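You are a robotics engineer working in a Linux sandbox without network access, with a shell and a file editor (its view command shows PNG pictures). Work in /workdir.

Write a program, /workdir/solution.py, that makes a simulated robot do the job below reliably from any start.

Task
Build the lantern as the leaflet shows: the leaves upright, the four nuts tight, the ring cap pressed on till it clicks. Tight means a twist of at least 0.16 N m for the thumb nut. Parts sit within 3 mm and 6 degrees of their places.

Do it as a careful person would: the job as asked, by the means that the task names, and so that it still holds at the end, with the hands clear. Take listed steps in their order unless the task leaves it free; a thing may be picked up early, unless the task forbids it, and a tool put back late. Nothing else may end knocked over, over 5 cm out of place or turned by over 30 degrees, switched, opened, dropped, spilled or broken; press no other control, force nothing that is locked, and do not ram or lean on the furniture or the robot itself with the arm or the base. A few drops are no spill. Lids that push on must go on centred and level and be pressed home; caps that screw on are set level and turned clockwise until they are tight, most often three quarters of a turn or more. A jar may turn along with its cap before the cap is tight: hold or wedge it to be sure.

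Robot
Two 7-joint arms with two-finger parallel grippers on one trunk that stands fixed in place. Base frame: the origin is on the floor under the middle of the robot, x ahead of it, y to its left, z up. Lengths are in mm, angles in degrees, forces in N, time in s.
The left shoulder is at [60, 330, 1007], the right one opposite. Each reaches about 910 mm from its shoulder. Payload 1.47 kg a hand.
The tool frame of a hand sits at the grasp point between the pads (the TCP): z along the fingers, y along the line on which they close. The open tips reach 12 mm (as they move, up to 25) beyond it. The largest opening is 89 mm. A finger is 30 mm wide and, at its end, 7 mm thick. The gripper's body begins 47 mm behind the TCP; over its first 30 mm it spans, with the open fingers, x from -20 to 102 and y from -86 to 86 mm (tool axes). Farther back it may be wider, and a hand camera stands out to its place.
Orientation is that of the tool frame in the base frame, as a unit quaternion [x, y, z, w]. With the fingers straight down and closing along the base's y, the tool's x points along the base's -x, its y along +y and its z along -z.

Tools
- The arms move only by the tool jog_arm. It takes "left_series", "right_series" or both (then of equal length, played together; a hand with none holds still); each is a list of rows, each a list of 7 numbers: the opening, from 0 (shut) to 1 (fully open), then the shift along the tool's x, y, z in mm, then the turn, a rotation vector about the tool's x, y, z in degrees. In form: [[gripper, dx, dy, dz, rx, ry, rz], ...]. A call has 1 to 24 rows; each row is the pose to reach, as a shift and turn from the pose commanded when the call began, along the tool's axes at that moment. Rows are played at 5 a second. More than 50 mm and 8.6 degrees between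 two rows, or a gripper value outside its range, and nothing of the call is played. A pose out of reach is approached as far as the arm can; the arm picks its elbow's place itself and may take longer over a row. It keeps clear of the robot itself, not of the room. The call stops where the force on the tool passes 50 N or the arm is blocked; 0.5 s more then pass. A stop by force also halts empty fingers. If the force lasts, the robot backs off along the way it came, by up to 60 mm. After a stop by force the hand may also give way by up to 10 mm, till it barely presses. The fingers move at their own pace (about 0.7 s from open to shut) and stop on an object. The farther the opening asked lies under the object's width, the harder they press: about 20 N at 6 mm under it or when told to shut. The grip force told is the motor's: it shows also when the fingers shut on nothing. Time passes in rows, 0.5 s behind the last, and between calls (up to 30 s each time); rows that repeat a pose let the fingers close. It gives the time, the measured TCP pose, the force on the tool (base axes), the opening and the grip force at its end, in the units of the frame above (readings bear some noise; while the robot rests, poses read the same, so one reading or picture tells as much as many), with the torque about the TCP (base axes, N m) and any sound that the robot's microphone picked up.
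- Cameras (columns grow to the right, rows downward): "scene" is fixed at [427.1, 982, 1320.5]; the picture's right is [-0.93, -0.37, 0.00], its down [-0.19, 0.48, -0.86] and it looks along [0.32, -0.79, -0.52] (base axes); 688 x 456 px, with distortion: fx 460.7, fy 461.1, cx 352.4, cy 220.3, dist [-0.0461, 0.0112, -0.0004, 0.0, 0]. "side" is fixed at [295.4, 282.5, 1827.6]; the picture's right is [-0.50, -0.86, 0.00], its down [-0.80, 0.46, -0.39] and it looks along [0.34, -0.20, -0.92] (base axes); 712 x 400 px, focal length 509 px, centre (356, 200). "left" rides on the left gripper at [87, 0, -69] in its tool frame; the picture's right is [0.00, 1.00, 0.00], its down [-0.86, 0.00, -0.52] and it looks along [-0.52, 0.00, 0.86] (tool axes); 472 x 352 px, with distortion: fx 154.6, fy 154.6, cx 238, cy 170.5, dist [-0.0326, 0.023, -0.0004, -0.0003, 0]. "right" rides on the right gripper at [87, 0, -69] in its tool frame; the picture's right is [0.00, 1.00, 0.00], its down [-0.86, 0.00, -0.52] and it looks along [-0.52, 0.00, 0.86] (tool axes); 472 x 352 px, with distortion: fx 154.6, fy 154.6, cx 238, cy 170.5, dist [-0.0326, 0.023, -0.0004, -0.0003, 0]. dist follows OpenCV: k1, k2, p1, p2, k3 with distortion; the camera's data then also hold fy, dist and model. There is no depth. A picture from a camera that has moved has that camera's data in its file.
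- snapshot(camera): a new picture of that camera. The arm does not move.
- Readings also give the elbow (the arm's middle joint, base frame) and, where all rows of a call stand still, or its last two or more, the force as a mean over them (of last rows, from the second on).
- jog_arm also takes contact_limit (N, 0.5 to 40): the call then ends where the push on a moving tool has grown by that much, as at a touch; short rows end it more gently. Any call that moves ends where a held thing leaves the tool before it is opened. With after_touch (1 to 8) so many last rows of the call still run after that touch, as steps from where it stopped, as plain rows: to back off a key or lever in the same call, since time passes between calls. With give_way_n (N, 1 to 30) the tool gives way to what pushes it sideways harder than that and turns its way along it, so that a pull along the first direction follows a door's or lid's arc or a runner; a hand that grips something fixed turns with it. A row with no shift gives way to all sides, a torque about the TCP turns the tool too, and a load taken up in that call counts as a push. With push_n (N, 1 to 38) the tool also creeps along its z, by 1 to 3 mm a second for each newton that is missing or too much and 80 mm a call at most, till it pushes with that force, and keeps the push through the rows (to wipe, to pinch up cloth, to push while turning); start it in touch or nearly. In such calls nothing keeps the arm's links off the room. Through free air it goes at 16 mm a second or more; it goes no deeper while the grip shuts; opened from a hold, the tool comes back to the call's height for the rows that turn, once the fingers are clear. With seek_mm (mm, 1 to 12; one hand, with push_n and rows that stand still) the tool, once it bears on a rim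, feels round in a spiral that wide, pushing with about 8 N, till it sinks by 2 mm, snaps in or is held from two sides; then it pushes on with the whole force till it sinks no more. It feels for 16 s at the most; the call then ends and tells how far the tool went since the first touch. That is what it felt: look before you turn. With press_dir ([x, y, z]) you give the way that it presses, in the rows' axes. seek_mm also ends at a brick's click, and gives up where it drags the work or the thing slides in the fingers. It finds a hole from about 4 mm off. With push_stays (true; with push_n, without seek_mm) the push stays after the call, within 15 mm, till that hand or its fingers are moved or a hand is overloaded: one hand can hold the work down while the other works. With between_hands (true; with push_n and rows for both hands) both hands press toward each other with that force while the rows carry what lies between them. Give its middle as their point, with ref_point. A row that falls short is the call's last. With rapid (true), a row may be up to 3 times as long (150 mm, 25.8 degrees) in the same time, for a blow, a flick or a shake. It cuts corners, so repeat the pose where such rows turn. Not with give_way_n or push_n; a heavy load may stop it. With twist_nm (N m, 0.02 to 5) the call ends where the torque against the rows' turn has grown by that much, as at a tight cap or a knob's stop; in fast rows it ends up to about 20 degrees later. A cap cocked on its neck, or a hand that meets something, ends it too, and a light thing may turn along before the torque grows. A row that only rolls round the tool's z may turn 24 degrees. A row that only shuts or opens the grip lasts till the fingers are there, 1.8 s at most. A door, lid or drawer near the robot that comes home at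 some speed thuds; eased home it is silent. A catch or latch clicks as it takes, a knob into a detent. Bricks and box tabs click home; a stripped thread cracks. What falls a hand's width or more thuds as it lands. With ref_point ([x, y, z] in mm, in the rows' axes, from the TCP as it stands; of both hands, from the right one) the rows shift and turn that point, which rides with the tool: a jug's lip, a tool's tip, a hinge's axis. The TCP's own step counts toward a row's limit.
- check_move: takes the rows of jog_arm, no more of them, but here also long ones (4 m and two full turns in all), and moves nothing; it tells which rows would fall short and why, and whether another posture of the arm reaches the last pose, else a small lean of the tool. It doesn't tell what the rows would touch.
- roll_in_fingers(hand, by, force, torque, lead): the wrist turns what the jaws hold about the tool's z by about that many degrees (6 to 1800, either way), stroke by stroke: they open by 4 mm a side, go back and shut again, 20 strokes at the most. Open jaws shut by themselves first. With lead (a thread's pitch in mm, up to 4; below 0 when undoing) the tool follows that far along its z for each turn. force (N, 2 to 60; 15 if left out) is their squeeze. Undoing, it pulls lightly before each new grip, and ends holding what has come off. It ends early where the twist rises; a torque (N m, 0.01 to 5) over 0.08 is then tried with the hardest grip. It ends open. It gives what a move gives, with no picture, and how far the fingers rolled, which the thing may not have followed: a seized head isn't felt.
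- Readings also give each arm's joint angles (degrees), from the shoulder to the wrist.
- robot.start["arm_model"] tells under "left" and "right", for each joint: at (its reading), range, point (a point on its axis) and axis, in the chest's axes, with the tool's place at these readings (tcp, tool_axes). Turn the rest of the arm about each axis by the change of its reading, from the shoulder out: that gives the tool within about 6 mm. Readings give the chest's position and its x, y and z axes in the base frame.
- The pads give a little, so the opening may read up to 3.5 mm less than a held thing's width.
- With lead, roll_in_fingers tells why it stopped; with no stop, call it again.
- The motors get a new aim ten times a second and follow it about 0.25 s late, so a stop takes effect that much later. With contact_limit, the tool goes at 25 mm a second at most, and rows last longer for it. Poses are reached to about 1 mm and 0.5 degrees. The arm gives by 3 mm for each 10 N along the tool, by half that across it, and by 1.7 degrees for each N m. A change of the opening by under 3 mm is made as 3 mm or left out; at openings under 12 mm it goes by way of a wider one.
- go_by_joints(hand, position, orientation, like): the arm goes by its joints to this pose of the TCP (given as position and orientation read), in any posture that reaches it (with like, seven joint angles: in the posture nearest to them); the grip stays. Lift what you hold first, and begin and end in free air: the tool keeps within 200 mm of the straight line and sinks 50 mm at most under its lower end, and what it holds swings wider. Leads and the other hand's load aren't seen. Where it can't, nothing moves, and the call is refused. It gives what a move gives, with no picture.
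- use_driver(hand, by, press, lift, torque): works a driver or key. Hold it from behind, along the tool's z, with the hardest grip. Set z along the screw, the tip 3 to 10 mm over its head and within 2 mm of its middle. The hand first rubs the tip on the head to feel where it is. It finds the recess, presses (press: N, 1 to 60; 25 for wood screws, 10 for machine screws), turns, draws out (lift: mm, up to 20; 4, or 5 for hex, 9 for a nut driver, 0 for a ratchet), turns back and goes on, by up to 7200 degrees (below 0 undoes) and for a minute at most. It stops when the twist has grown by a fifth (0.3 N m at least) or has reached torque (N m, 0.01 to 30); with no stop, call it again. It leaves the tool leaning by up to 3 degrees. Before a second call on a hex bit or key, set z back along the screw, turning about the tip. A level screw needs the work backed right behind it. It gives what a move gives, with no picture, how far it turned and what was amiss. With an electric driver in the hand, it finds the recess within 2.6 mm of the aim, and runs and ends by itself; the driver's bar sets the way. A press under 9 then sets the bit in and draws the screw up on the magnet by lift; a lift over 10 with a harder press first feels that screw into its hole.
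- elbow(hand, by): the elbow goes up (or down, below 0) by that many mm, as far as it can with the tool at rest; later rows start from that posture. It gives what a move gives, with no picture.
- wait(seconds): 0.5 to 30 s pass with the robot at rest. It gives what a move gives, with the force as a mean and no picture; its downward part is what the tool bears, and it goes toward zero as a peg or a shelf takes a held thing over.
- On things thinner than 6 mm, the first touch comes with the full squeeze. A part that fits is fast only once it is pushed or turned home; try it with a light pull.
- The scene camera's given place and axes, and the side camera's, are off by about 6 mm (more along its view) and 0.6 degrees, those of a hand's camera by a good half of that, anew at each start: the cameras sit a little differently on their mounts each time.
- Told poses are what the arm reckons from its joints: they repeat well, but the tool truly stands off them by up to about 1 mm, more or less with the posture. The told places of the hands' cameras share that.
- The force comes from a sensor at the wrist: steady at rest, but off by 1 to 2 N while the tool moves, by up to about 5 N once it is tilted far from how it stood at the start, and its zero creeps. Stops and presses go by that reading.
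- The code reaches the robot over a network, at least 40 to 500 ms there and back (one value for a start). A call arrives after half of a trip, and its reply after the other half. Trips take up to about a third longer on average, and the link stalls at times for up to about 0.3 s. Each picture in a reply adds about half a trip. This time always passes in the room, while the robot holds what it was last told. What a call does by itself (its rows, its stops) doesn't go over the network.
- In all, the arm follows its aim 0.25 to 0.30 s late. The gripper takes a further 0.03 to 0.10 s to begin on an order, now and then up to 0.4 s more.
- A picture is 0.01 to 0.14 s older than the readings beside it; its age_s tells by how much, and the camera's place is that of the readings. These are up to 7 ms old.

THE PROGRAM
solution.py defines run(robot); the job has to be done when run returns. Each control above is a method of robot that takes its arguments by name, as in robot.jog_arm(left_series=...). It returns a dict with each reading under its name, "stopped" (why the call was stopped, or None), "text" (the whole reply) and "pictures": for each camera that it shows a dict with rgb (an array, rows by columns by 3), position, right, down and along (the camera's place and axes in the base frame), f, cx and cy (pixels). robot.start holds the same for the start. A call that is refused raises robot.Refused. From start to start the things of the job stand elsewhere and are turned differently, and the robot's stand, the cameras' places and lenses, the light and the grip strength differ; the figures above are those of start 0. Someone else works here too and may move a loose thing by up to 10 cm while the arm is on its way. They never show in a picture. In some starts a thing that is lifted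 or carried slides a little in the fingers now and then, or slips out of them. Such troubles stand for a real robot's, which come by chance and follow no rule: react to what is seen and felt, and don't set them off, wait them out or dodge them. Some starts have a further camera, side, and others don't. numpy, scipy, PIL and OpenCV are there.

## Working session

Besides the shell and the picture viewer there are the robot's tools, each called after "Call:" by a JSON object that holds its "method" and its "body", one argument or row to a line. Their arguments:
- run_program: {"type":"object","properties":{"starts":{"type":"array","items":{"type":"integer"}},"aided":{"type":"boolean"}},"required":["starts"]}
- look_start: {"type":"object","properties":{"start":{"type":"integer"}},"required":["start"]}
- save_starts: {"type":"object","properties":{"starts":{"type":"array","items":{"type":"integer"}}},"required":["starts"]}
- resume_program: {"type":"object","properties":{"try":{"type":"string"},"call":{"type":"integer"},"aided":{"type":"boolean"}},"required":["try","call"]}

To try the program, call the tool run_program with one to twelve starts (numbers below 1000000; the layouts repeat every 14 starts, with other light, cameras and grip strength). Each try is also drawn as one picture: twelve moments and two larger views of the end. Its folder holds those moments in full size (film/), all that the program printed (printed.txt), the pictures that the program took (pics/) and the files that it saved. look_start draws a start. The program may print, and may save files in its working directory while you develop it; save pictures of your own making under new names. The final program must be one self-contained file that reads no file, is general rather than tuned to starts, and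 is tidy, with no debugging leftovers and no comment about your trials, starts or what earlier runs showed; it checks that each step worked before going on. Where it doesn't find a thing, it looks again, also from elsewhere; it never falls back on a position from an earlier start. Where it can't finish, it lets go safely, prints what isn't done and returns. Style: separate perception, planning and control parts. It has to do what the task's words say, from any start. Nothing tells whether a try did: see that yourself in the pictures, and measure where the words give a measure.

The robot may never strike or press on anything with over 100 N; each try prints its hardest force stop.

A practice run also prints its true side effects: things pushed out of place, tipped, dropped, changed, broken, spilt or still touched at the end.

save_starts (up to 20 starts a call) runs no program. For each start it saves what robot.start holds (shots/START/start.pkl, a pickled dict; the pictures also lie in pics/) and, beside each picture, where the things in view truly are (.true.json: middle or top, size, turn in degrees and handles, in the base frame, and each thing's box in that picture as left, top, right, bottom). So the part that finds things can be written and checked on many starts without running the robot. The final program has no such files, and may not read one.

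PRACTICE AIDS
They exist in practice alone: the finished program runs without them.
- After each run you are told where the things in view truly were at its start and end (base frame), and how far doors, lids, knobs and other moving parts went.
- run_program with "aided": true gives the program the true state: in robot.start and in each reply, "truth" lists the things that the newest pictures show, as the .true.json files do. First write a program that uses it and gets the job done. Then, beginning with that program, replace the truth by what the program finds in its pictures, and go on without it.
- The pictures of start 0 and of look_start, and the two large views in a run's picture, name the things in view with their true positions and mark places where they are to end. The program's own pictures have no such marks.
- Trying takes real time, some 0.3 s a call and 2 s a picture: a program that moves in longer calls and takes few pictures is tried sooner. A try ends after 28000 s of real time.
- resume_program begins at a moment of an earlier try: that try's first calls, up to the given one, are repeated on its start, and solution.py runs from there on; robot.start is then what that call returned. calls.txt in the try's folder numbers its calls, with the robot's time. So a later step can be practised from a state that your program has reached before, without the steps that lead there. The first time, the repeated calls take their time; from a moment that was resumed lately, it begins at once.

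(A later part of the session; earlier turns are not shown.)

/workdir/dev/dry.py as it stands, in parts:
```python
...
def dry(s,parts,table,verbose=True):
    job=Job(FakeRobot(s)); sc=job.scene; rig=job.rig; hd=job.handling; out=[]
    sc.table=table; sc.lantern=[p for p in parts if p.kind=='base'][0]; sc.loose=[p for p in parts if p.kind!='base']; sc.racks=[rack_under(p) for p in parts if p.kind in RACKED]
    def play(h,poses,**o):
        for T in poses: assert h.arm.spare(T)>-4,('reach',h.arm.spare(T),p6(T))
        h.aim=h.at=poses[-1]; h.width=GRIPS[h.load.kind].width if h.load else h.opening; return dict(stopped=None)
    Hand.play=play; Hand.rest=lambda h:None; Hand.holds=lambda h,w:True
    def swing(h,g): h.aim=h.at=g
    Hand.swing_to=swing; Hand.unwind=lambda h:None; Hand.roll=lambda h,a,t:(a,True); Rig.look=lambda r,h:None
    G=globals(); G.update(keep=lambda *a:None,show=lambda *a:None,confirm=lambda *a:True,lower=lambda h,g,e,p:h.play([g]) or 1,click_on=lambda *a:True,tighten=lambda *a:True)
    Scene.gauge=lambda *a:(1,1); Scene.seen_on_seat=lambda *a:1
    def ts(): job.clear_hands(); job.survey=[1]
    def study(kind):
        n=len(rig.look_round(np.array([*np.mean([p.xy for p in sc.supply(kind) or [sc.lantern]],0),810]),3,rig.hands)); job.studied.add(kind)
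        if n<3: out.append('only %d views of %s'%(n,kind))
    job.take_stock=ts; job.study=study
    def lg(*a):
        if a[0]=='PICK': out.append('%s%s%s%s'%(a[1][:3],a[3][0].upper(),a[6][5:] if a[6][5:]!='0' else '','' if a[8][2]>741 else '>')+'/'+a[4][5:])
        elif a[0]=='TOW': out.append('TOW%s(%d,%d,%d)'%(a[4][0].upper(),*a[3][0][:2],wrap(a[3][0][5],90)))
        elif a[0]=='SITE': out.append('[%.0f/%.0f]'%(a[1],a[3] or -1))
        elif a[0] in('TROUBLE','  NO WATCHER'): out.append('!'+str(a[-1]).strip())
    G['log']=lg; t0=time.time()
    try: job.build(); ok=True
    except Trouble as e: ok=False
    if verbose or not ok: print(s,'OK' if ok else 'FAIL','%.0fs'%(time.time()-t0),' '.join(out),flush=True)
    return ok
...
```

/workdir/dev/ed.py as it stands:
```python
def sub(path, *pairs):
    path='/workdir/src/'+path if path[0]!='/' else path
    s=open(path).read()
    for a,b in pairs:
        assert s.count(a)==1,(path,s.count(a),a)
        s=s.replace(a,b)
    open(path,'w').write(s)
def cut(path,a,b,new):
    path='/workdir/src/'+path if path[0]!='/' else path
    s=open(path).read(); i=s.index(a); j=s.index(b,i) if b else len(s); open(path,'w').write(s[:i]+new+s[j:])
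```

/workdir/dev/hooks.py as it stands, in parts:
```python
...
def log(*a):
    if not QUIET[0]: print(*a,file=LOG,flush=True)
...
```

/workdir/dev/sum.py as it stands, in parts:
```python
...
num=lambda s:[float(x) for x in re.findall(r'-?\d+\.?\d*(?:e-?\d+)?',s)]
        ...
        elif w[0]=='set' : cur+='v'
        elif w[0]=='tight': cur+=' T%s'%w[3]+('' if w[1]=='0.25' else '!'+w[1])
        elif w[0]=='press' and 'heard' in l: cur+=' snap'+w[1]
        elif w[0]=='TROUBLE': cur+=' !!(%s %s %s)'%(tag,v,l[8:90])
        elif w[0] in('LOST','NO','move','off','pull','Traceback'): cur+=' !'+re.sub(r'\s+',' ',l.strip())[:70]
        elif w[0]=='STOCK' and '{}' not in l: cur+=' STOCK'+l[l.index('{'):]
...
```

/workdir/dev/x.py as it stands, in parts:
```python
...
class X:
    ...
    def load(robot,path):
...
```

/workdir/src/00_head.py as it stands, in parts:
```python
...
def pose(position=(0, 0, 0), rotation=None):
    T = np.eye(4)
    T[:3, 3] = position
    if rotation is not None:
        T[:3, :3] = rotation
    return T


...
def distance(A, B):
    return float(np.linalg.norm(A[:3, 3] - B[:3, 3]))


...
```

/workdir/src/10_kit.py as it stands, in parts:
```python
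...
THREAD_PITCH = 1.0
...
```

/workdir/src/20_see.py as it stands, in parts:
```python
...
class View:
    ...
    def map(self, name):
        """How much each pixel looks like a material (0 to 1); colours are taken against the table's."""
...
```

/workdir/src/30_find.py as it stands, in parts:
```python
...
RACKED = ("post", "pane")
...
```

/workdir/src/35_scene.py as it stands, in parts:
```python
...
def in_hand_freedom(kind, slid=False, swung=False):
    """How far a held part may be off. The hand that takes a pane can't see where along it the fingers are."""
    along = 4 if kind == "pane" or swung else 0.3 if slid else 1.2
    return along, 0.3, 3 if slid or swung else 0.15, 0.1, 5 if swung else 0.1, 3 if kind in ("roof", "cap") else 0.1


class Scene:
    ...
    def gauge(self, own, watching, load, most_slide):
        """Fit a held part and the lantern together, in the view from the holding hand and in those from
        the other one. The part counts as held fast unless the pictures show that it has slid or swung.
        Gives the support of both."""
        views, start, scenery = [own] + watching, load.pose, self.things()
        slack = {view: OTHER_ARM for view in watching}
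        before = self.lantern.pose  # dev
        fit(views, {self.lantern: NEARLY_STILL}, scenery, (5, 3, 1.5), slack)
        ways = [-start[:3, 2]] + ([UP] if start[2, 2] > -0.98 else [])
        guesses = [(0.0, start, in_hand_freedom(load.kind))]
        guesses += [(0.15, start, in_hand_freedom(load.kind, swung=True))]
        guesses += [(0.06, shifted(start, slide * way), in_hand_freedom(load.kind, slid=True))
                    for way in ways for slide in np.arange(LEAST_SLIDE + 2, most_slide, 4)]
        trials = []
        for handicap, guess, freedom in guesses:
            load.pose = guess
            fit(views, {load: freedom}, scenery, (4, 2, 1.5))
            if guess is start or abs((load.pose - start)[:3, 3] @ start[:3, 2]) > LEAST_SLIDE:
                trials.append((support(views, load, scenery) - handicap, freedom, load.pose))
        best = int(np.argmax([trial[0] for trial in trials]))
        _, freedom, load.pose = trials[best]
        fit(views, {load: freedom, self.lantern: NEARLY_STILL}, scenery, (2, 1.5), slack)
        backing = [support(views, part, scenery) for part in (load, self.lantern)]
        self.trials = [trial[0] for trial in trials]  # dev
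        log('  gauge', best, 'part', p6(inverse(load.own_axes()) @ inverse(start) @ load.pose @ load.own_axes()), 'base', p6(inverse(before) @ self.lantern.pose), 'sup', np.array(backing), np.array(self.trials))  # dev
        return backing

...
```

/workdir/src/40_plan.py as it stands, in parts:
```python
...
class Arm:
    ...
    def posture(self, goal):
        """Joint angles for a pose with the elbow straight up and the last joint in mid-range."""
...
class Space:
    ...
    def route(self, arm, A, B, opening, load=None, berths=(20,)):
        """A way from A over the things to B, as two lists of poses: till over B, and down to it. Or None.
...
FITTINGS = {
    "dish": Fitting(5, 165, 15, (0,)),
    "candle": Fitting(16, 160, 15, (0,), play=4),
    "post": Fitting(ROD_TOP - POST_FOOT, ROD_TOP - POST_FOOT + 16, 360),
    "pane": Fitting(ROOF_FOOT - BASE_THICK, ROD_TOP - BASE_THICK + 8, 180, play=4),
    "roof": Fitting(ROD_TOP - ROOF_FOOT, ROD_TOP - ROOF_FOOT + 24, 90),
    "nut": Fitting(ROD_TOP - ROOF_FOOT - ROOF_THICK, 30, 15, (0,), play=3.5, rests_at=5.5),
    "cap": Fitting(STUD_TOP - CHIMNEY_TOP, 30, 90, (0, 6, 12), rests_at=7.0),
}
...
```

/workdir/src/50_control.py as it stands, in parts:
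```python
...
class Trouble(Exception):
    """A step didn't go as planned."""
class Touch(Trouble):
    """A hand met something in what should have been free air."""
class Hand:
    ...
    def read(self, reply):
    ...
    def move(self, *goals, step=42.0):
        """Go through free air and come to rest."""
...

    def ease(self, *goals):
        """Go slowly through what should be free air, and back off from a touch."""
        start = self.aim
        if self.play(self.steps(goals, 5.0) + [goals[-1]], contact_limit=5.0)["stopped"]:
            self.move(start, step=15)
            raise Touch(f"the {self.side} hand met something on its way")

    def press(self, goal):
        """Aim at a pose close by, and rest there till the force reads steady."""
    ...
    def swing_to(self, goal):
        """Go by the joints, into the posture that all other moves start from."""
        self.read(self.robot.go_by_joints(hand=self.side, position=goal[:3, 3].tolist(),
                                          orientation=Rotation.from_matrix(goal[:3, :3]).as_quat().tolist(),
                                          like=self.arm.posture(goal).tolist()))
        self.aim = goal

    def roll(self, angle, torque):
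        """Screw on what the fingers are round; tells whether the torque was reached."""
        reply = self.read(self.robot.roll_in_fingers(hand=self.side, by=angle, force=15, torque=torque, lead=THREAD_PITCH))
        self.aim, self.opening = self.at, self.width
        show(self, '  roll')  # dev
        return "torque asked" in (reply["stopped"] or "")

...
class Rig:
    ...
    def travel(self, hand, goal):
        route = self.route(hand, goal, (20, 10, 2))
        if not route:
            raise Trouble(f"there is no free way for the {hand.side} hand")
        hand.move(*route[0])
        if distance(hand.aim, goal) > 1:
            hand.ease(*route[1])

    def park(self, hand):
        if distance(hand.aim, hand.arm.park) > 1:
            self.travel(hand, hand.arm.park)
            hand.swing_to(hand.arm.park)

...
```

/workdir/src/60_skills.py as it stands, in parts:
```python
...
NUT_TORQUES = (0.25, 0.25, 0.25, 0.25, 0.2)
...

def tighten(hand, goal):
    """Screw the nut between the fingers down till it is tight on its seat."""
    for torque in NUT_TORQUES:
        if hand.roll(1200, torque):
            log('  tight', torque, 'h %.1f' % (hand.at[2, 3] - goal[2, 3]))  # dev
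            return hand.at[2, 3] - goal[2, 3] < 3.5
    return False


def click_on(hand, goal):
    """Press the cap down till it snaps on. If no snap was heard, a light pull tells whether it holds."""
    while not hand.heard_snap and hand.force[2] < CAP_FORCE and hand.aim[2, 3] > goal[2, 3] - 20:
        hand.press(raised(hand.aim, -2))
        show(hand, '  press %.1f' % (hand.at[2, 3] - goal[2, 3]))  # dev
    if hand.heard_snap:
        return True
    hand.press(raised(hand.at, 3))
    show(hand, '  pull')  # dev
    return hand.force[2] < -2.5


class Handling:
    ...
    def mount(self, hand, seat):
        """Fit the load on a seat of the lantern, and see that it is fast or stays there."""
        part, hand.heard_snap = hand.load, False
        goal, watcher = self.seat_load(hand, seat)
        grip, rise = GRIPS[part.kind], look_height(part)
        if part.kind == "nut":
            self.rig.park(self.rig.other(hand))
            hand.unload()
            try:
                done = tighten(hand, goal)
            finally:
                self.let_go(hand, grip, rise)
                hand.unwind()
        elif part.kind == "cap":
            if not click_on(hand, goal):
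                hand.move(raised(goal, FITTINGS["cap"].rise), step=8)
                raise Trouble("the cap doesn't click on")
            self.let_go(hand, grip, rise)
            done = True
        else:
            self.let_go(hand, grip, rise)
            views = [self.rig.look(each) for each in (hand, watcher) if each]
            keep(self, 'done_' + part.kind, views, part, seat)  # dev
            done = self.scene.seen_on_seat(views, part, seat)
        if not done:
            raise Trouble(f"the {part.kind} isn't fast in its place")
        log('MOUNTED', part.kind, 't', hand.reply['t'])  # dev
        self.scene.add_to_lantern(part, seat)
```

View /workdir/view/a.png

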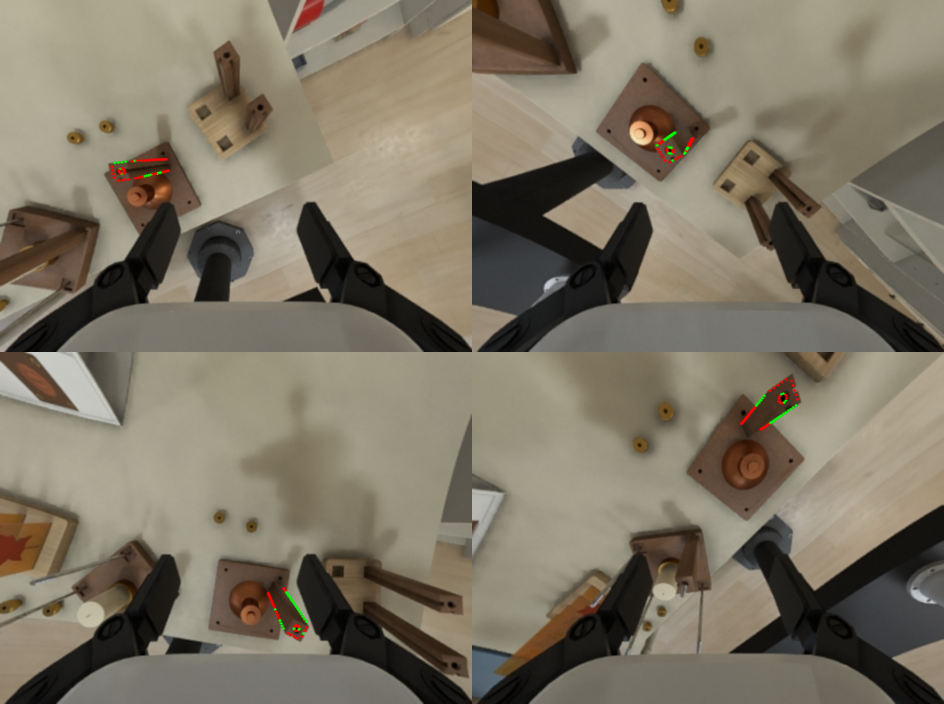

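```bash
cd /workdir; grep -h "roll " runs/015_start*/log.txt | sed 's/.*fingers rolled: //; s/stopped: the twist.*/T/; s/strokes: //' | tr '\n' ' ' | sed 's/T /T\n/g' | awk '{s=0; for(i=1;i<NF;i+=2) s+=$i; printf "%d ", s}'; echo; python3 - <<'EOF'
exec(open('/workdir/dev/ed.py').read())
sub('50_control.py',
('''    def ease(self, *goals):''','''    def trim(self):
        """At rest in free air, the hand stands where it was told: forget what error has crept into the aim."""
        if distance(self.at, self.aim) > 0.7:
            self.aim = pose(self.at[:3, 3], self.aim[:3, :3])

    def ease(self, *goals):'''),
('''            raise Touch(f"the {self.side} hand met something on its way")
''','''            raise Touch(f"the {self.side} hand met something on its way")
        self.trim()
'''),
('''like=self.arm.posture(goal).tolist()))
        self.aim = goal''','''like=self.arm.posture(goal).tolist()))
        self.aim = self.at'''),
('''        hand.move(*route[0])
        if distance(hand.aim, goal) > 1:
            hand.ease(*route[1])
''','''        hand.move(*route[0])
        hand.trim()
        if distance(hand.aim, goal) > 4:
            hand.ease(*route[1])
'''),
('''        if distance(hand.aim, hand.arm.park) > 1:''','''        if distance(hand.aim, hand.arm.park) > 3:'''),
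('''        """Screw on what the fingers are round; tells whether the torque was reached."""''','''        """Screw on what the fingers are round. Tells how far they rolled and whether the torque was reached."""'''),
('''        return "torque asked" in (reply["stopped"] or "")''','''        if reply["stopped"] and "twist" not in reply["stopped"]:
            raise Trouble(f"the nut doesn't turn as it should ({reply['stopped']})")
        return reply["fingers rolled"], "torque asked" in (reply["stopped"] or "")'''))
sub('35_scene.py',
('''        guesses += [(0.15, start, in_hand_freedom(load.kind, swung=True))]
''','''        guesses += [(0.15, start, in_hand_freedom(load.kind, swung=True))] if load.kind in RACKED else []
'''))
sub('40_plan.py',('play=3.5, rests_at=5.5','play=2.8, rests_at=5.5'),('(0, 6, 12), rests_at=7.0','(0, 6, 12), rests_at=1.0'))
cut('60_skills.py','def tighten(','def click_on','''def tighten(hand):
    """Screw the nut between the fingers down till it is tight. Gives the number of turns that this took."""
    rolled = 0
    for torque in NUT_TORQUES:
        angle, tight = hand.roll(1200, torque)
        rolled += angle
        if tight:
            log('  tight', torque, 'rolled', rolled)  # dev
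            return rolled / 360
    raise Trouble("the nut doesn't get tight")


''')
sub('60_skills.py',('done = tighten(hand, goal)','done = tighten(hand) * THREAD_PITCH > FITTINGS["nut"].rests_at - 2'))
sub('/workdir/dev/dry.py',('tighten=lambda *a:True','tighten=lambda *a:6'))
sub('/workdir/dev/sum.py',("cur+=' T%s'%w[3]+","cur+=' T%.0f'%(float(w[3])/100)+"),("elif w[0] in('LOST','NO','move','off','pull','Traceback')","elif w[0]=='off': cur+='' if 'TOW' in cur[-9:] or max(map(abs,num(l[l.index(' d ['):])[:3]))<3 else ' !off'\n        elif w[0] in('LOST','NO','move','pull','Traceback')"))
EOF
grep -h "lower h" runs/015_start*/log.txt | wc -l; grep -h on_seat runs/015_start*/log.txt | awk '{print $NF}' | sort -n | head -12 | tr '\n' ' '
```

```text
2191 2201 2197 2211 2417 2167 2600 2203 2313 2208 2368 2161 2201 2230 2211 2197 2187 2191 2228 2333 2191 2171 2187 2187 
261
0.22 0.24 0.28 0.29 0.30 0.35 0.36 0.41 0.49 0.49 0.51 0.51 
```

```bash
cd /workdir && ls && wc -l src/*.py && cat dev/build.sh && cat dev/ed.py && cat dev/hooks.py && cat dev/sum.py
```

```text
__pycache__
dev
pics
runs
shots
solution.py
src
start0
view
    91 src/00_head.py
   239 src/10_kit.py
   264 src/20_see.py
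   257 src/30_find.py
   140 src/35_scene.py
   429 src/40_plan.py
   222 src/50_control.py
   232 src/60_skills.py
   139 src/70_job.py
  2013 total
#!/bin/bash
# dev: sources + hooks (+ extra file); final: sources without the "# dev" lines
cd /workdir
if [ "$1" = final ]; then cat src/[0-9]*.py | grep -v '  # dev$' > solution.py
else cat src/[0-9]*.py dev/hooks.py $2 > solution.py; fi
python3 -m py_compile solution.py && wc -l solution.py
def sub(path, *pairs):
    path='/workdir/src/'+path if path[0]!='/' else path
    s=open(path).read()
    for a,b in pairs:
        assert s.count(a)==1,(path,s.count(a),a)
        s=s.replace(a,b)
    open(path,'w').write(s)
def cut(path,a,b,new):
    path='/workdir/src/'+path if path[0]!='/' else path
    s=open(path).read(); i=s.index(a); j=s.index(b,i) if b else len(s); open(path,'w').write(s[:i]+new+s[j:])


import pickle, time, sys, copyreg, io, traceback
np.set_printoptions(precision=2,suppress=True,linewidth=250)
LOG=open('log.txt','w') if not globals().get('OFFLINE') else sys.stdout
QUIET=[False]
def log(*a):
    if not QUIET[0]: print(*a,file=LOG,flush=True)
def show(h,tag=''):
    extra=[l[:200] for l in h.reply['text'].split('\n') if not l.startswith(('left_','right_','t:','chest','left joints','right joints'))]
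    log(tag,h.side[0],'t',h.reply['t'],h.at[:3,3],'d',h.at[:3,3]-h.aim[:3,3],'F',h.force,'M',h.moment,'w',h.width,*extra)
def p6(T): return np.r_[T[:3,3],turn_vector(T)]
NM={'lantern base':'base','lantern roof':'roof','corner post':'post','thumb nut':'nut','candle dish':'dish','lantern candle':'candle','ring cap':'cap','leaf pane':'pane'}
def truth_of(replies,kind,near):
    ts=[t for r in replies for t in r.get('truth',[]) if NM.get(t['name'])==kind]
    return min(ts,key=lambda t:np.linalg.norm(np.array(t['centre'])-near),default=None)
def tline(replies,part,T):
    c=apply(T,(0,0,part.shape.height/2 if part.kind!='base' else 81.5)); t=truth_of(replies,part.kind,c)
    if not t: return '%s ?'%part.kind
    per={'base':90,'roof':90,'post':360,'pane':180,'cap':180}.get(part.kind)
    return '%s est-true %s yaw %s tilt %s foot %s'%(part.kind,(c-t['centre'])[:3 if part.kind!='base' else 2].round(1),per and round(wrap(yaw_of(T)-t['yaw'],per),1),t['tilt'],t['foot_top_z'][0])
class _P(pickle.Pickler):
    """Pickles the program's own classes by name, and leaves out the robot."""
    def persistent_id(self,o):
        if isinstance(o,type) and globals().get(o.__name__) is o and o.__module__==Part.__module__: return ('class',o.__name__)
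        if o is self.robot: return ('robot',)
class _U(pickle.Unpickler):
    def persistent_load(self,k): return globals()[k[1]] if k[0]=='class' else self.robot
def dump(o,path,robot):
    p=_P(open(path,'wb'),2); p.robot=robot or object(); p.dump(o)
def undump(path,robot=None):
    u=_U(open(path,'rb')); u.robot=robot; return u.load()
COUNT=[0,0]
def keep(hd,tag,views,part,seat=None):
    COUNT[0]+=1; rs=[v.reply for v in views]
    dump(dict(scene=hd.scene,part=part,seat=seat,views=[(v.camera,v.reply['pictures'][v.camera.name],v.tools,v.openings) for v in views],truth=[r.get('truth') for r in rs]),'v%03d_%s.pkl'%(COUNT[0],tag),hd.rig.robot)
    T=hd.scene.lantern.pose@seat if seat is not None else part.pose_in(views[0].tools)
    log('  v%03d'%COUNT[0],tag,*([tline(rs,part,T)]+([tline(rs,hd.scene.lantern,hd.scene.lantern.pose)] if tag[:3]!='pre' else []) if 'truth' in rs[0] else []))
def stock_log(job,views):
    COUNT[0]+=1; rs=[v.reply for v in views]
    dump(dict(scene=job.scene,views=[(v.camera,v.reply['pictures'][v.camera.name],v.tools,v.openings) for v in views]),'v%03d_stock.pkl'%COUNT[0],job.robot)
    if 'truth' in rs[0]: log('  v%03d'%COUNT[0],' | '.join(tline(rs,p,p.pose).replace('est-true ','').split(' tilt')[0].replace(' yaw None','') for p in [job.scene.lantern]+job.scene.loose))
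def checkpoint(job,name,args):
    COUNT[1]+=1; t=job.robot.wait(seconds=0.5)['t']
    for h in job.rig.hands: h.reply={k:v for k,v in h.reply.items() if k not in ('pictures','truth')}
    for v in job.survey: v.maps={}
    sv=job.survey; job.survey=[(v.camera,v.reply['pictures'][v.camera.name],v.tools,v.openings) for v in sv] if len(job.studied)<2 and job.scene.open_seats['pane'] else sv and [None]
    dump(job,'c%02d.pkl'%COUNT[1],job.robot); job.survey=sv; log('== c%02d'%COUNT[1],name,args,'t',t)
_run=run
def run(robot):
    try: _run(robot)
    except Exception: log(traceback.format_exc()); raise
"""One line per run: the steps, with what was unusual."""
import re,sys,glob
num=lambda s:[float(x) for x in re.findall(r'-?\d+\.?\d*(?:e-?\d+)?',s)]
runs=[r.split('/')[-1] for a in sys.argv[1:] for r in sorted(glob.glob(f'/workdir/runs/{a}*' if '_' not in a else f'/workdir/runs/{a}'))]
for run in runs:
    cur='# '+run; v=''
    for l in open(f'/workdir/runs/{run}/log.txt'):
        l=l.rstrip(); w=l.split()
        if not w: continue
        if l.startswith('=='): tag=w[1]
        elif w[0]=='PICK':
            m=re.search(r'\] (\w)\w+ cost (\d+).*tilt (\d+)',l); cur+=' |%s%s%s'%(w[1][:3],m[1].upper(),m[3] if m[3]!='0' else '')
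        elif re.match(r'  v\d+ ',l): v=w[0]
        elif w[0]=='gauge':
            p=num(l[l.index('part'):l.index('base')]); s=num(l[l.index('sup'):])
            if w[1]!='0' and (abs(p[2])>3 or abs(p[4])>1.2) or abs(p[0])>3 or s[0]<0.42 or s[1]<0.52: cur+=' %s:g%s(%.0f,%.0f,%.0f°|%.0f,%.0f)'%(v,w[1],p[0],p[2],p[4],s[0]*100,s[1]*100)
        elif w[0]=='lower': cur+=' %d'%round(float(w[2]))+('s' if (lambda p:(p[0]**2+p[1]**2)**.5>0.45*max(p[2],0)+0.6)(num(l[l.index('push'):])) else '')
        elif w[0]=='on_seat' and float(w[-1])<0.35: cur+=' %s:seen%s'%(v,w[-1])
        elif w[0]=='set' : cur+='v'
        elif w[0]=='tight': cur+=' T%.0f'%(float(w[3])/100)+('' if w[1]=='0.25' else '!'+w[1])
        elif w[0]=='press' and 'heard' in l: cur+=' snap'+w[1]
        elif w[0]=='TROUBLE': cur+=' !!(%s %s %s)'%(tag,v,l[8:90])
        elif w[0]=='off': cur+='' if 'TOW' in cur[-9:] or max(map(abs,num(l[l.index(' d ['):])[:3]))<3 else ' !off'
        elif w[0] in('LOST','NO','move','pull','Traceback'): cur+=' !'+re.sub(r'\s+',' ',l.strip())[:70]
        elif w[0]=='STOCK' and '{}' not in l: cur+=' STOCK'+l[l.index('{'):]
        elif w[0]=='TOW': cur+=' |TOW'+w[-3][0].upper()+w[-1]
        elif w[0]=='confirm' and float(w[-1])<0.5: cur+=' ?%s%s'%(w[1],w[-1])
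        elif w[0]=='leads' and min(num(l) or [1])<0.5: cur+=' '+l.strip()
        elif 'heard' in l: cur+=' ['+l[l.index('heard'):][:30]+']'
    print(cur)
```

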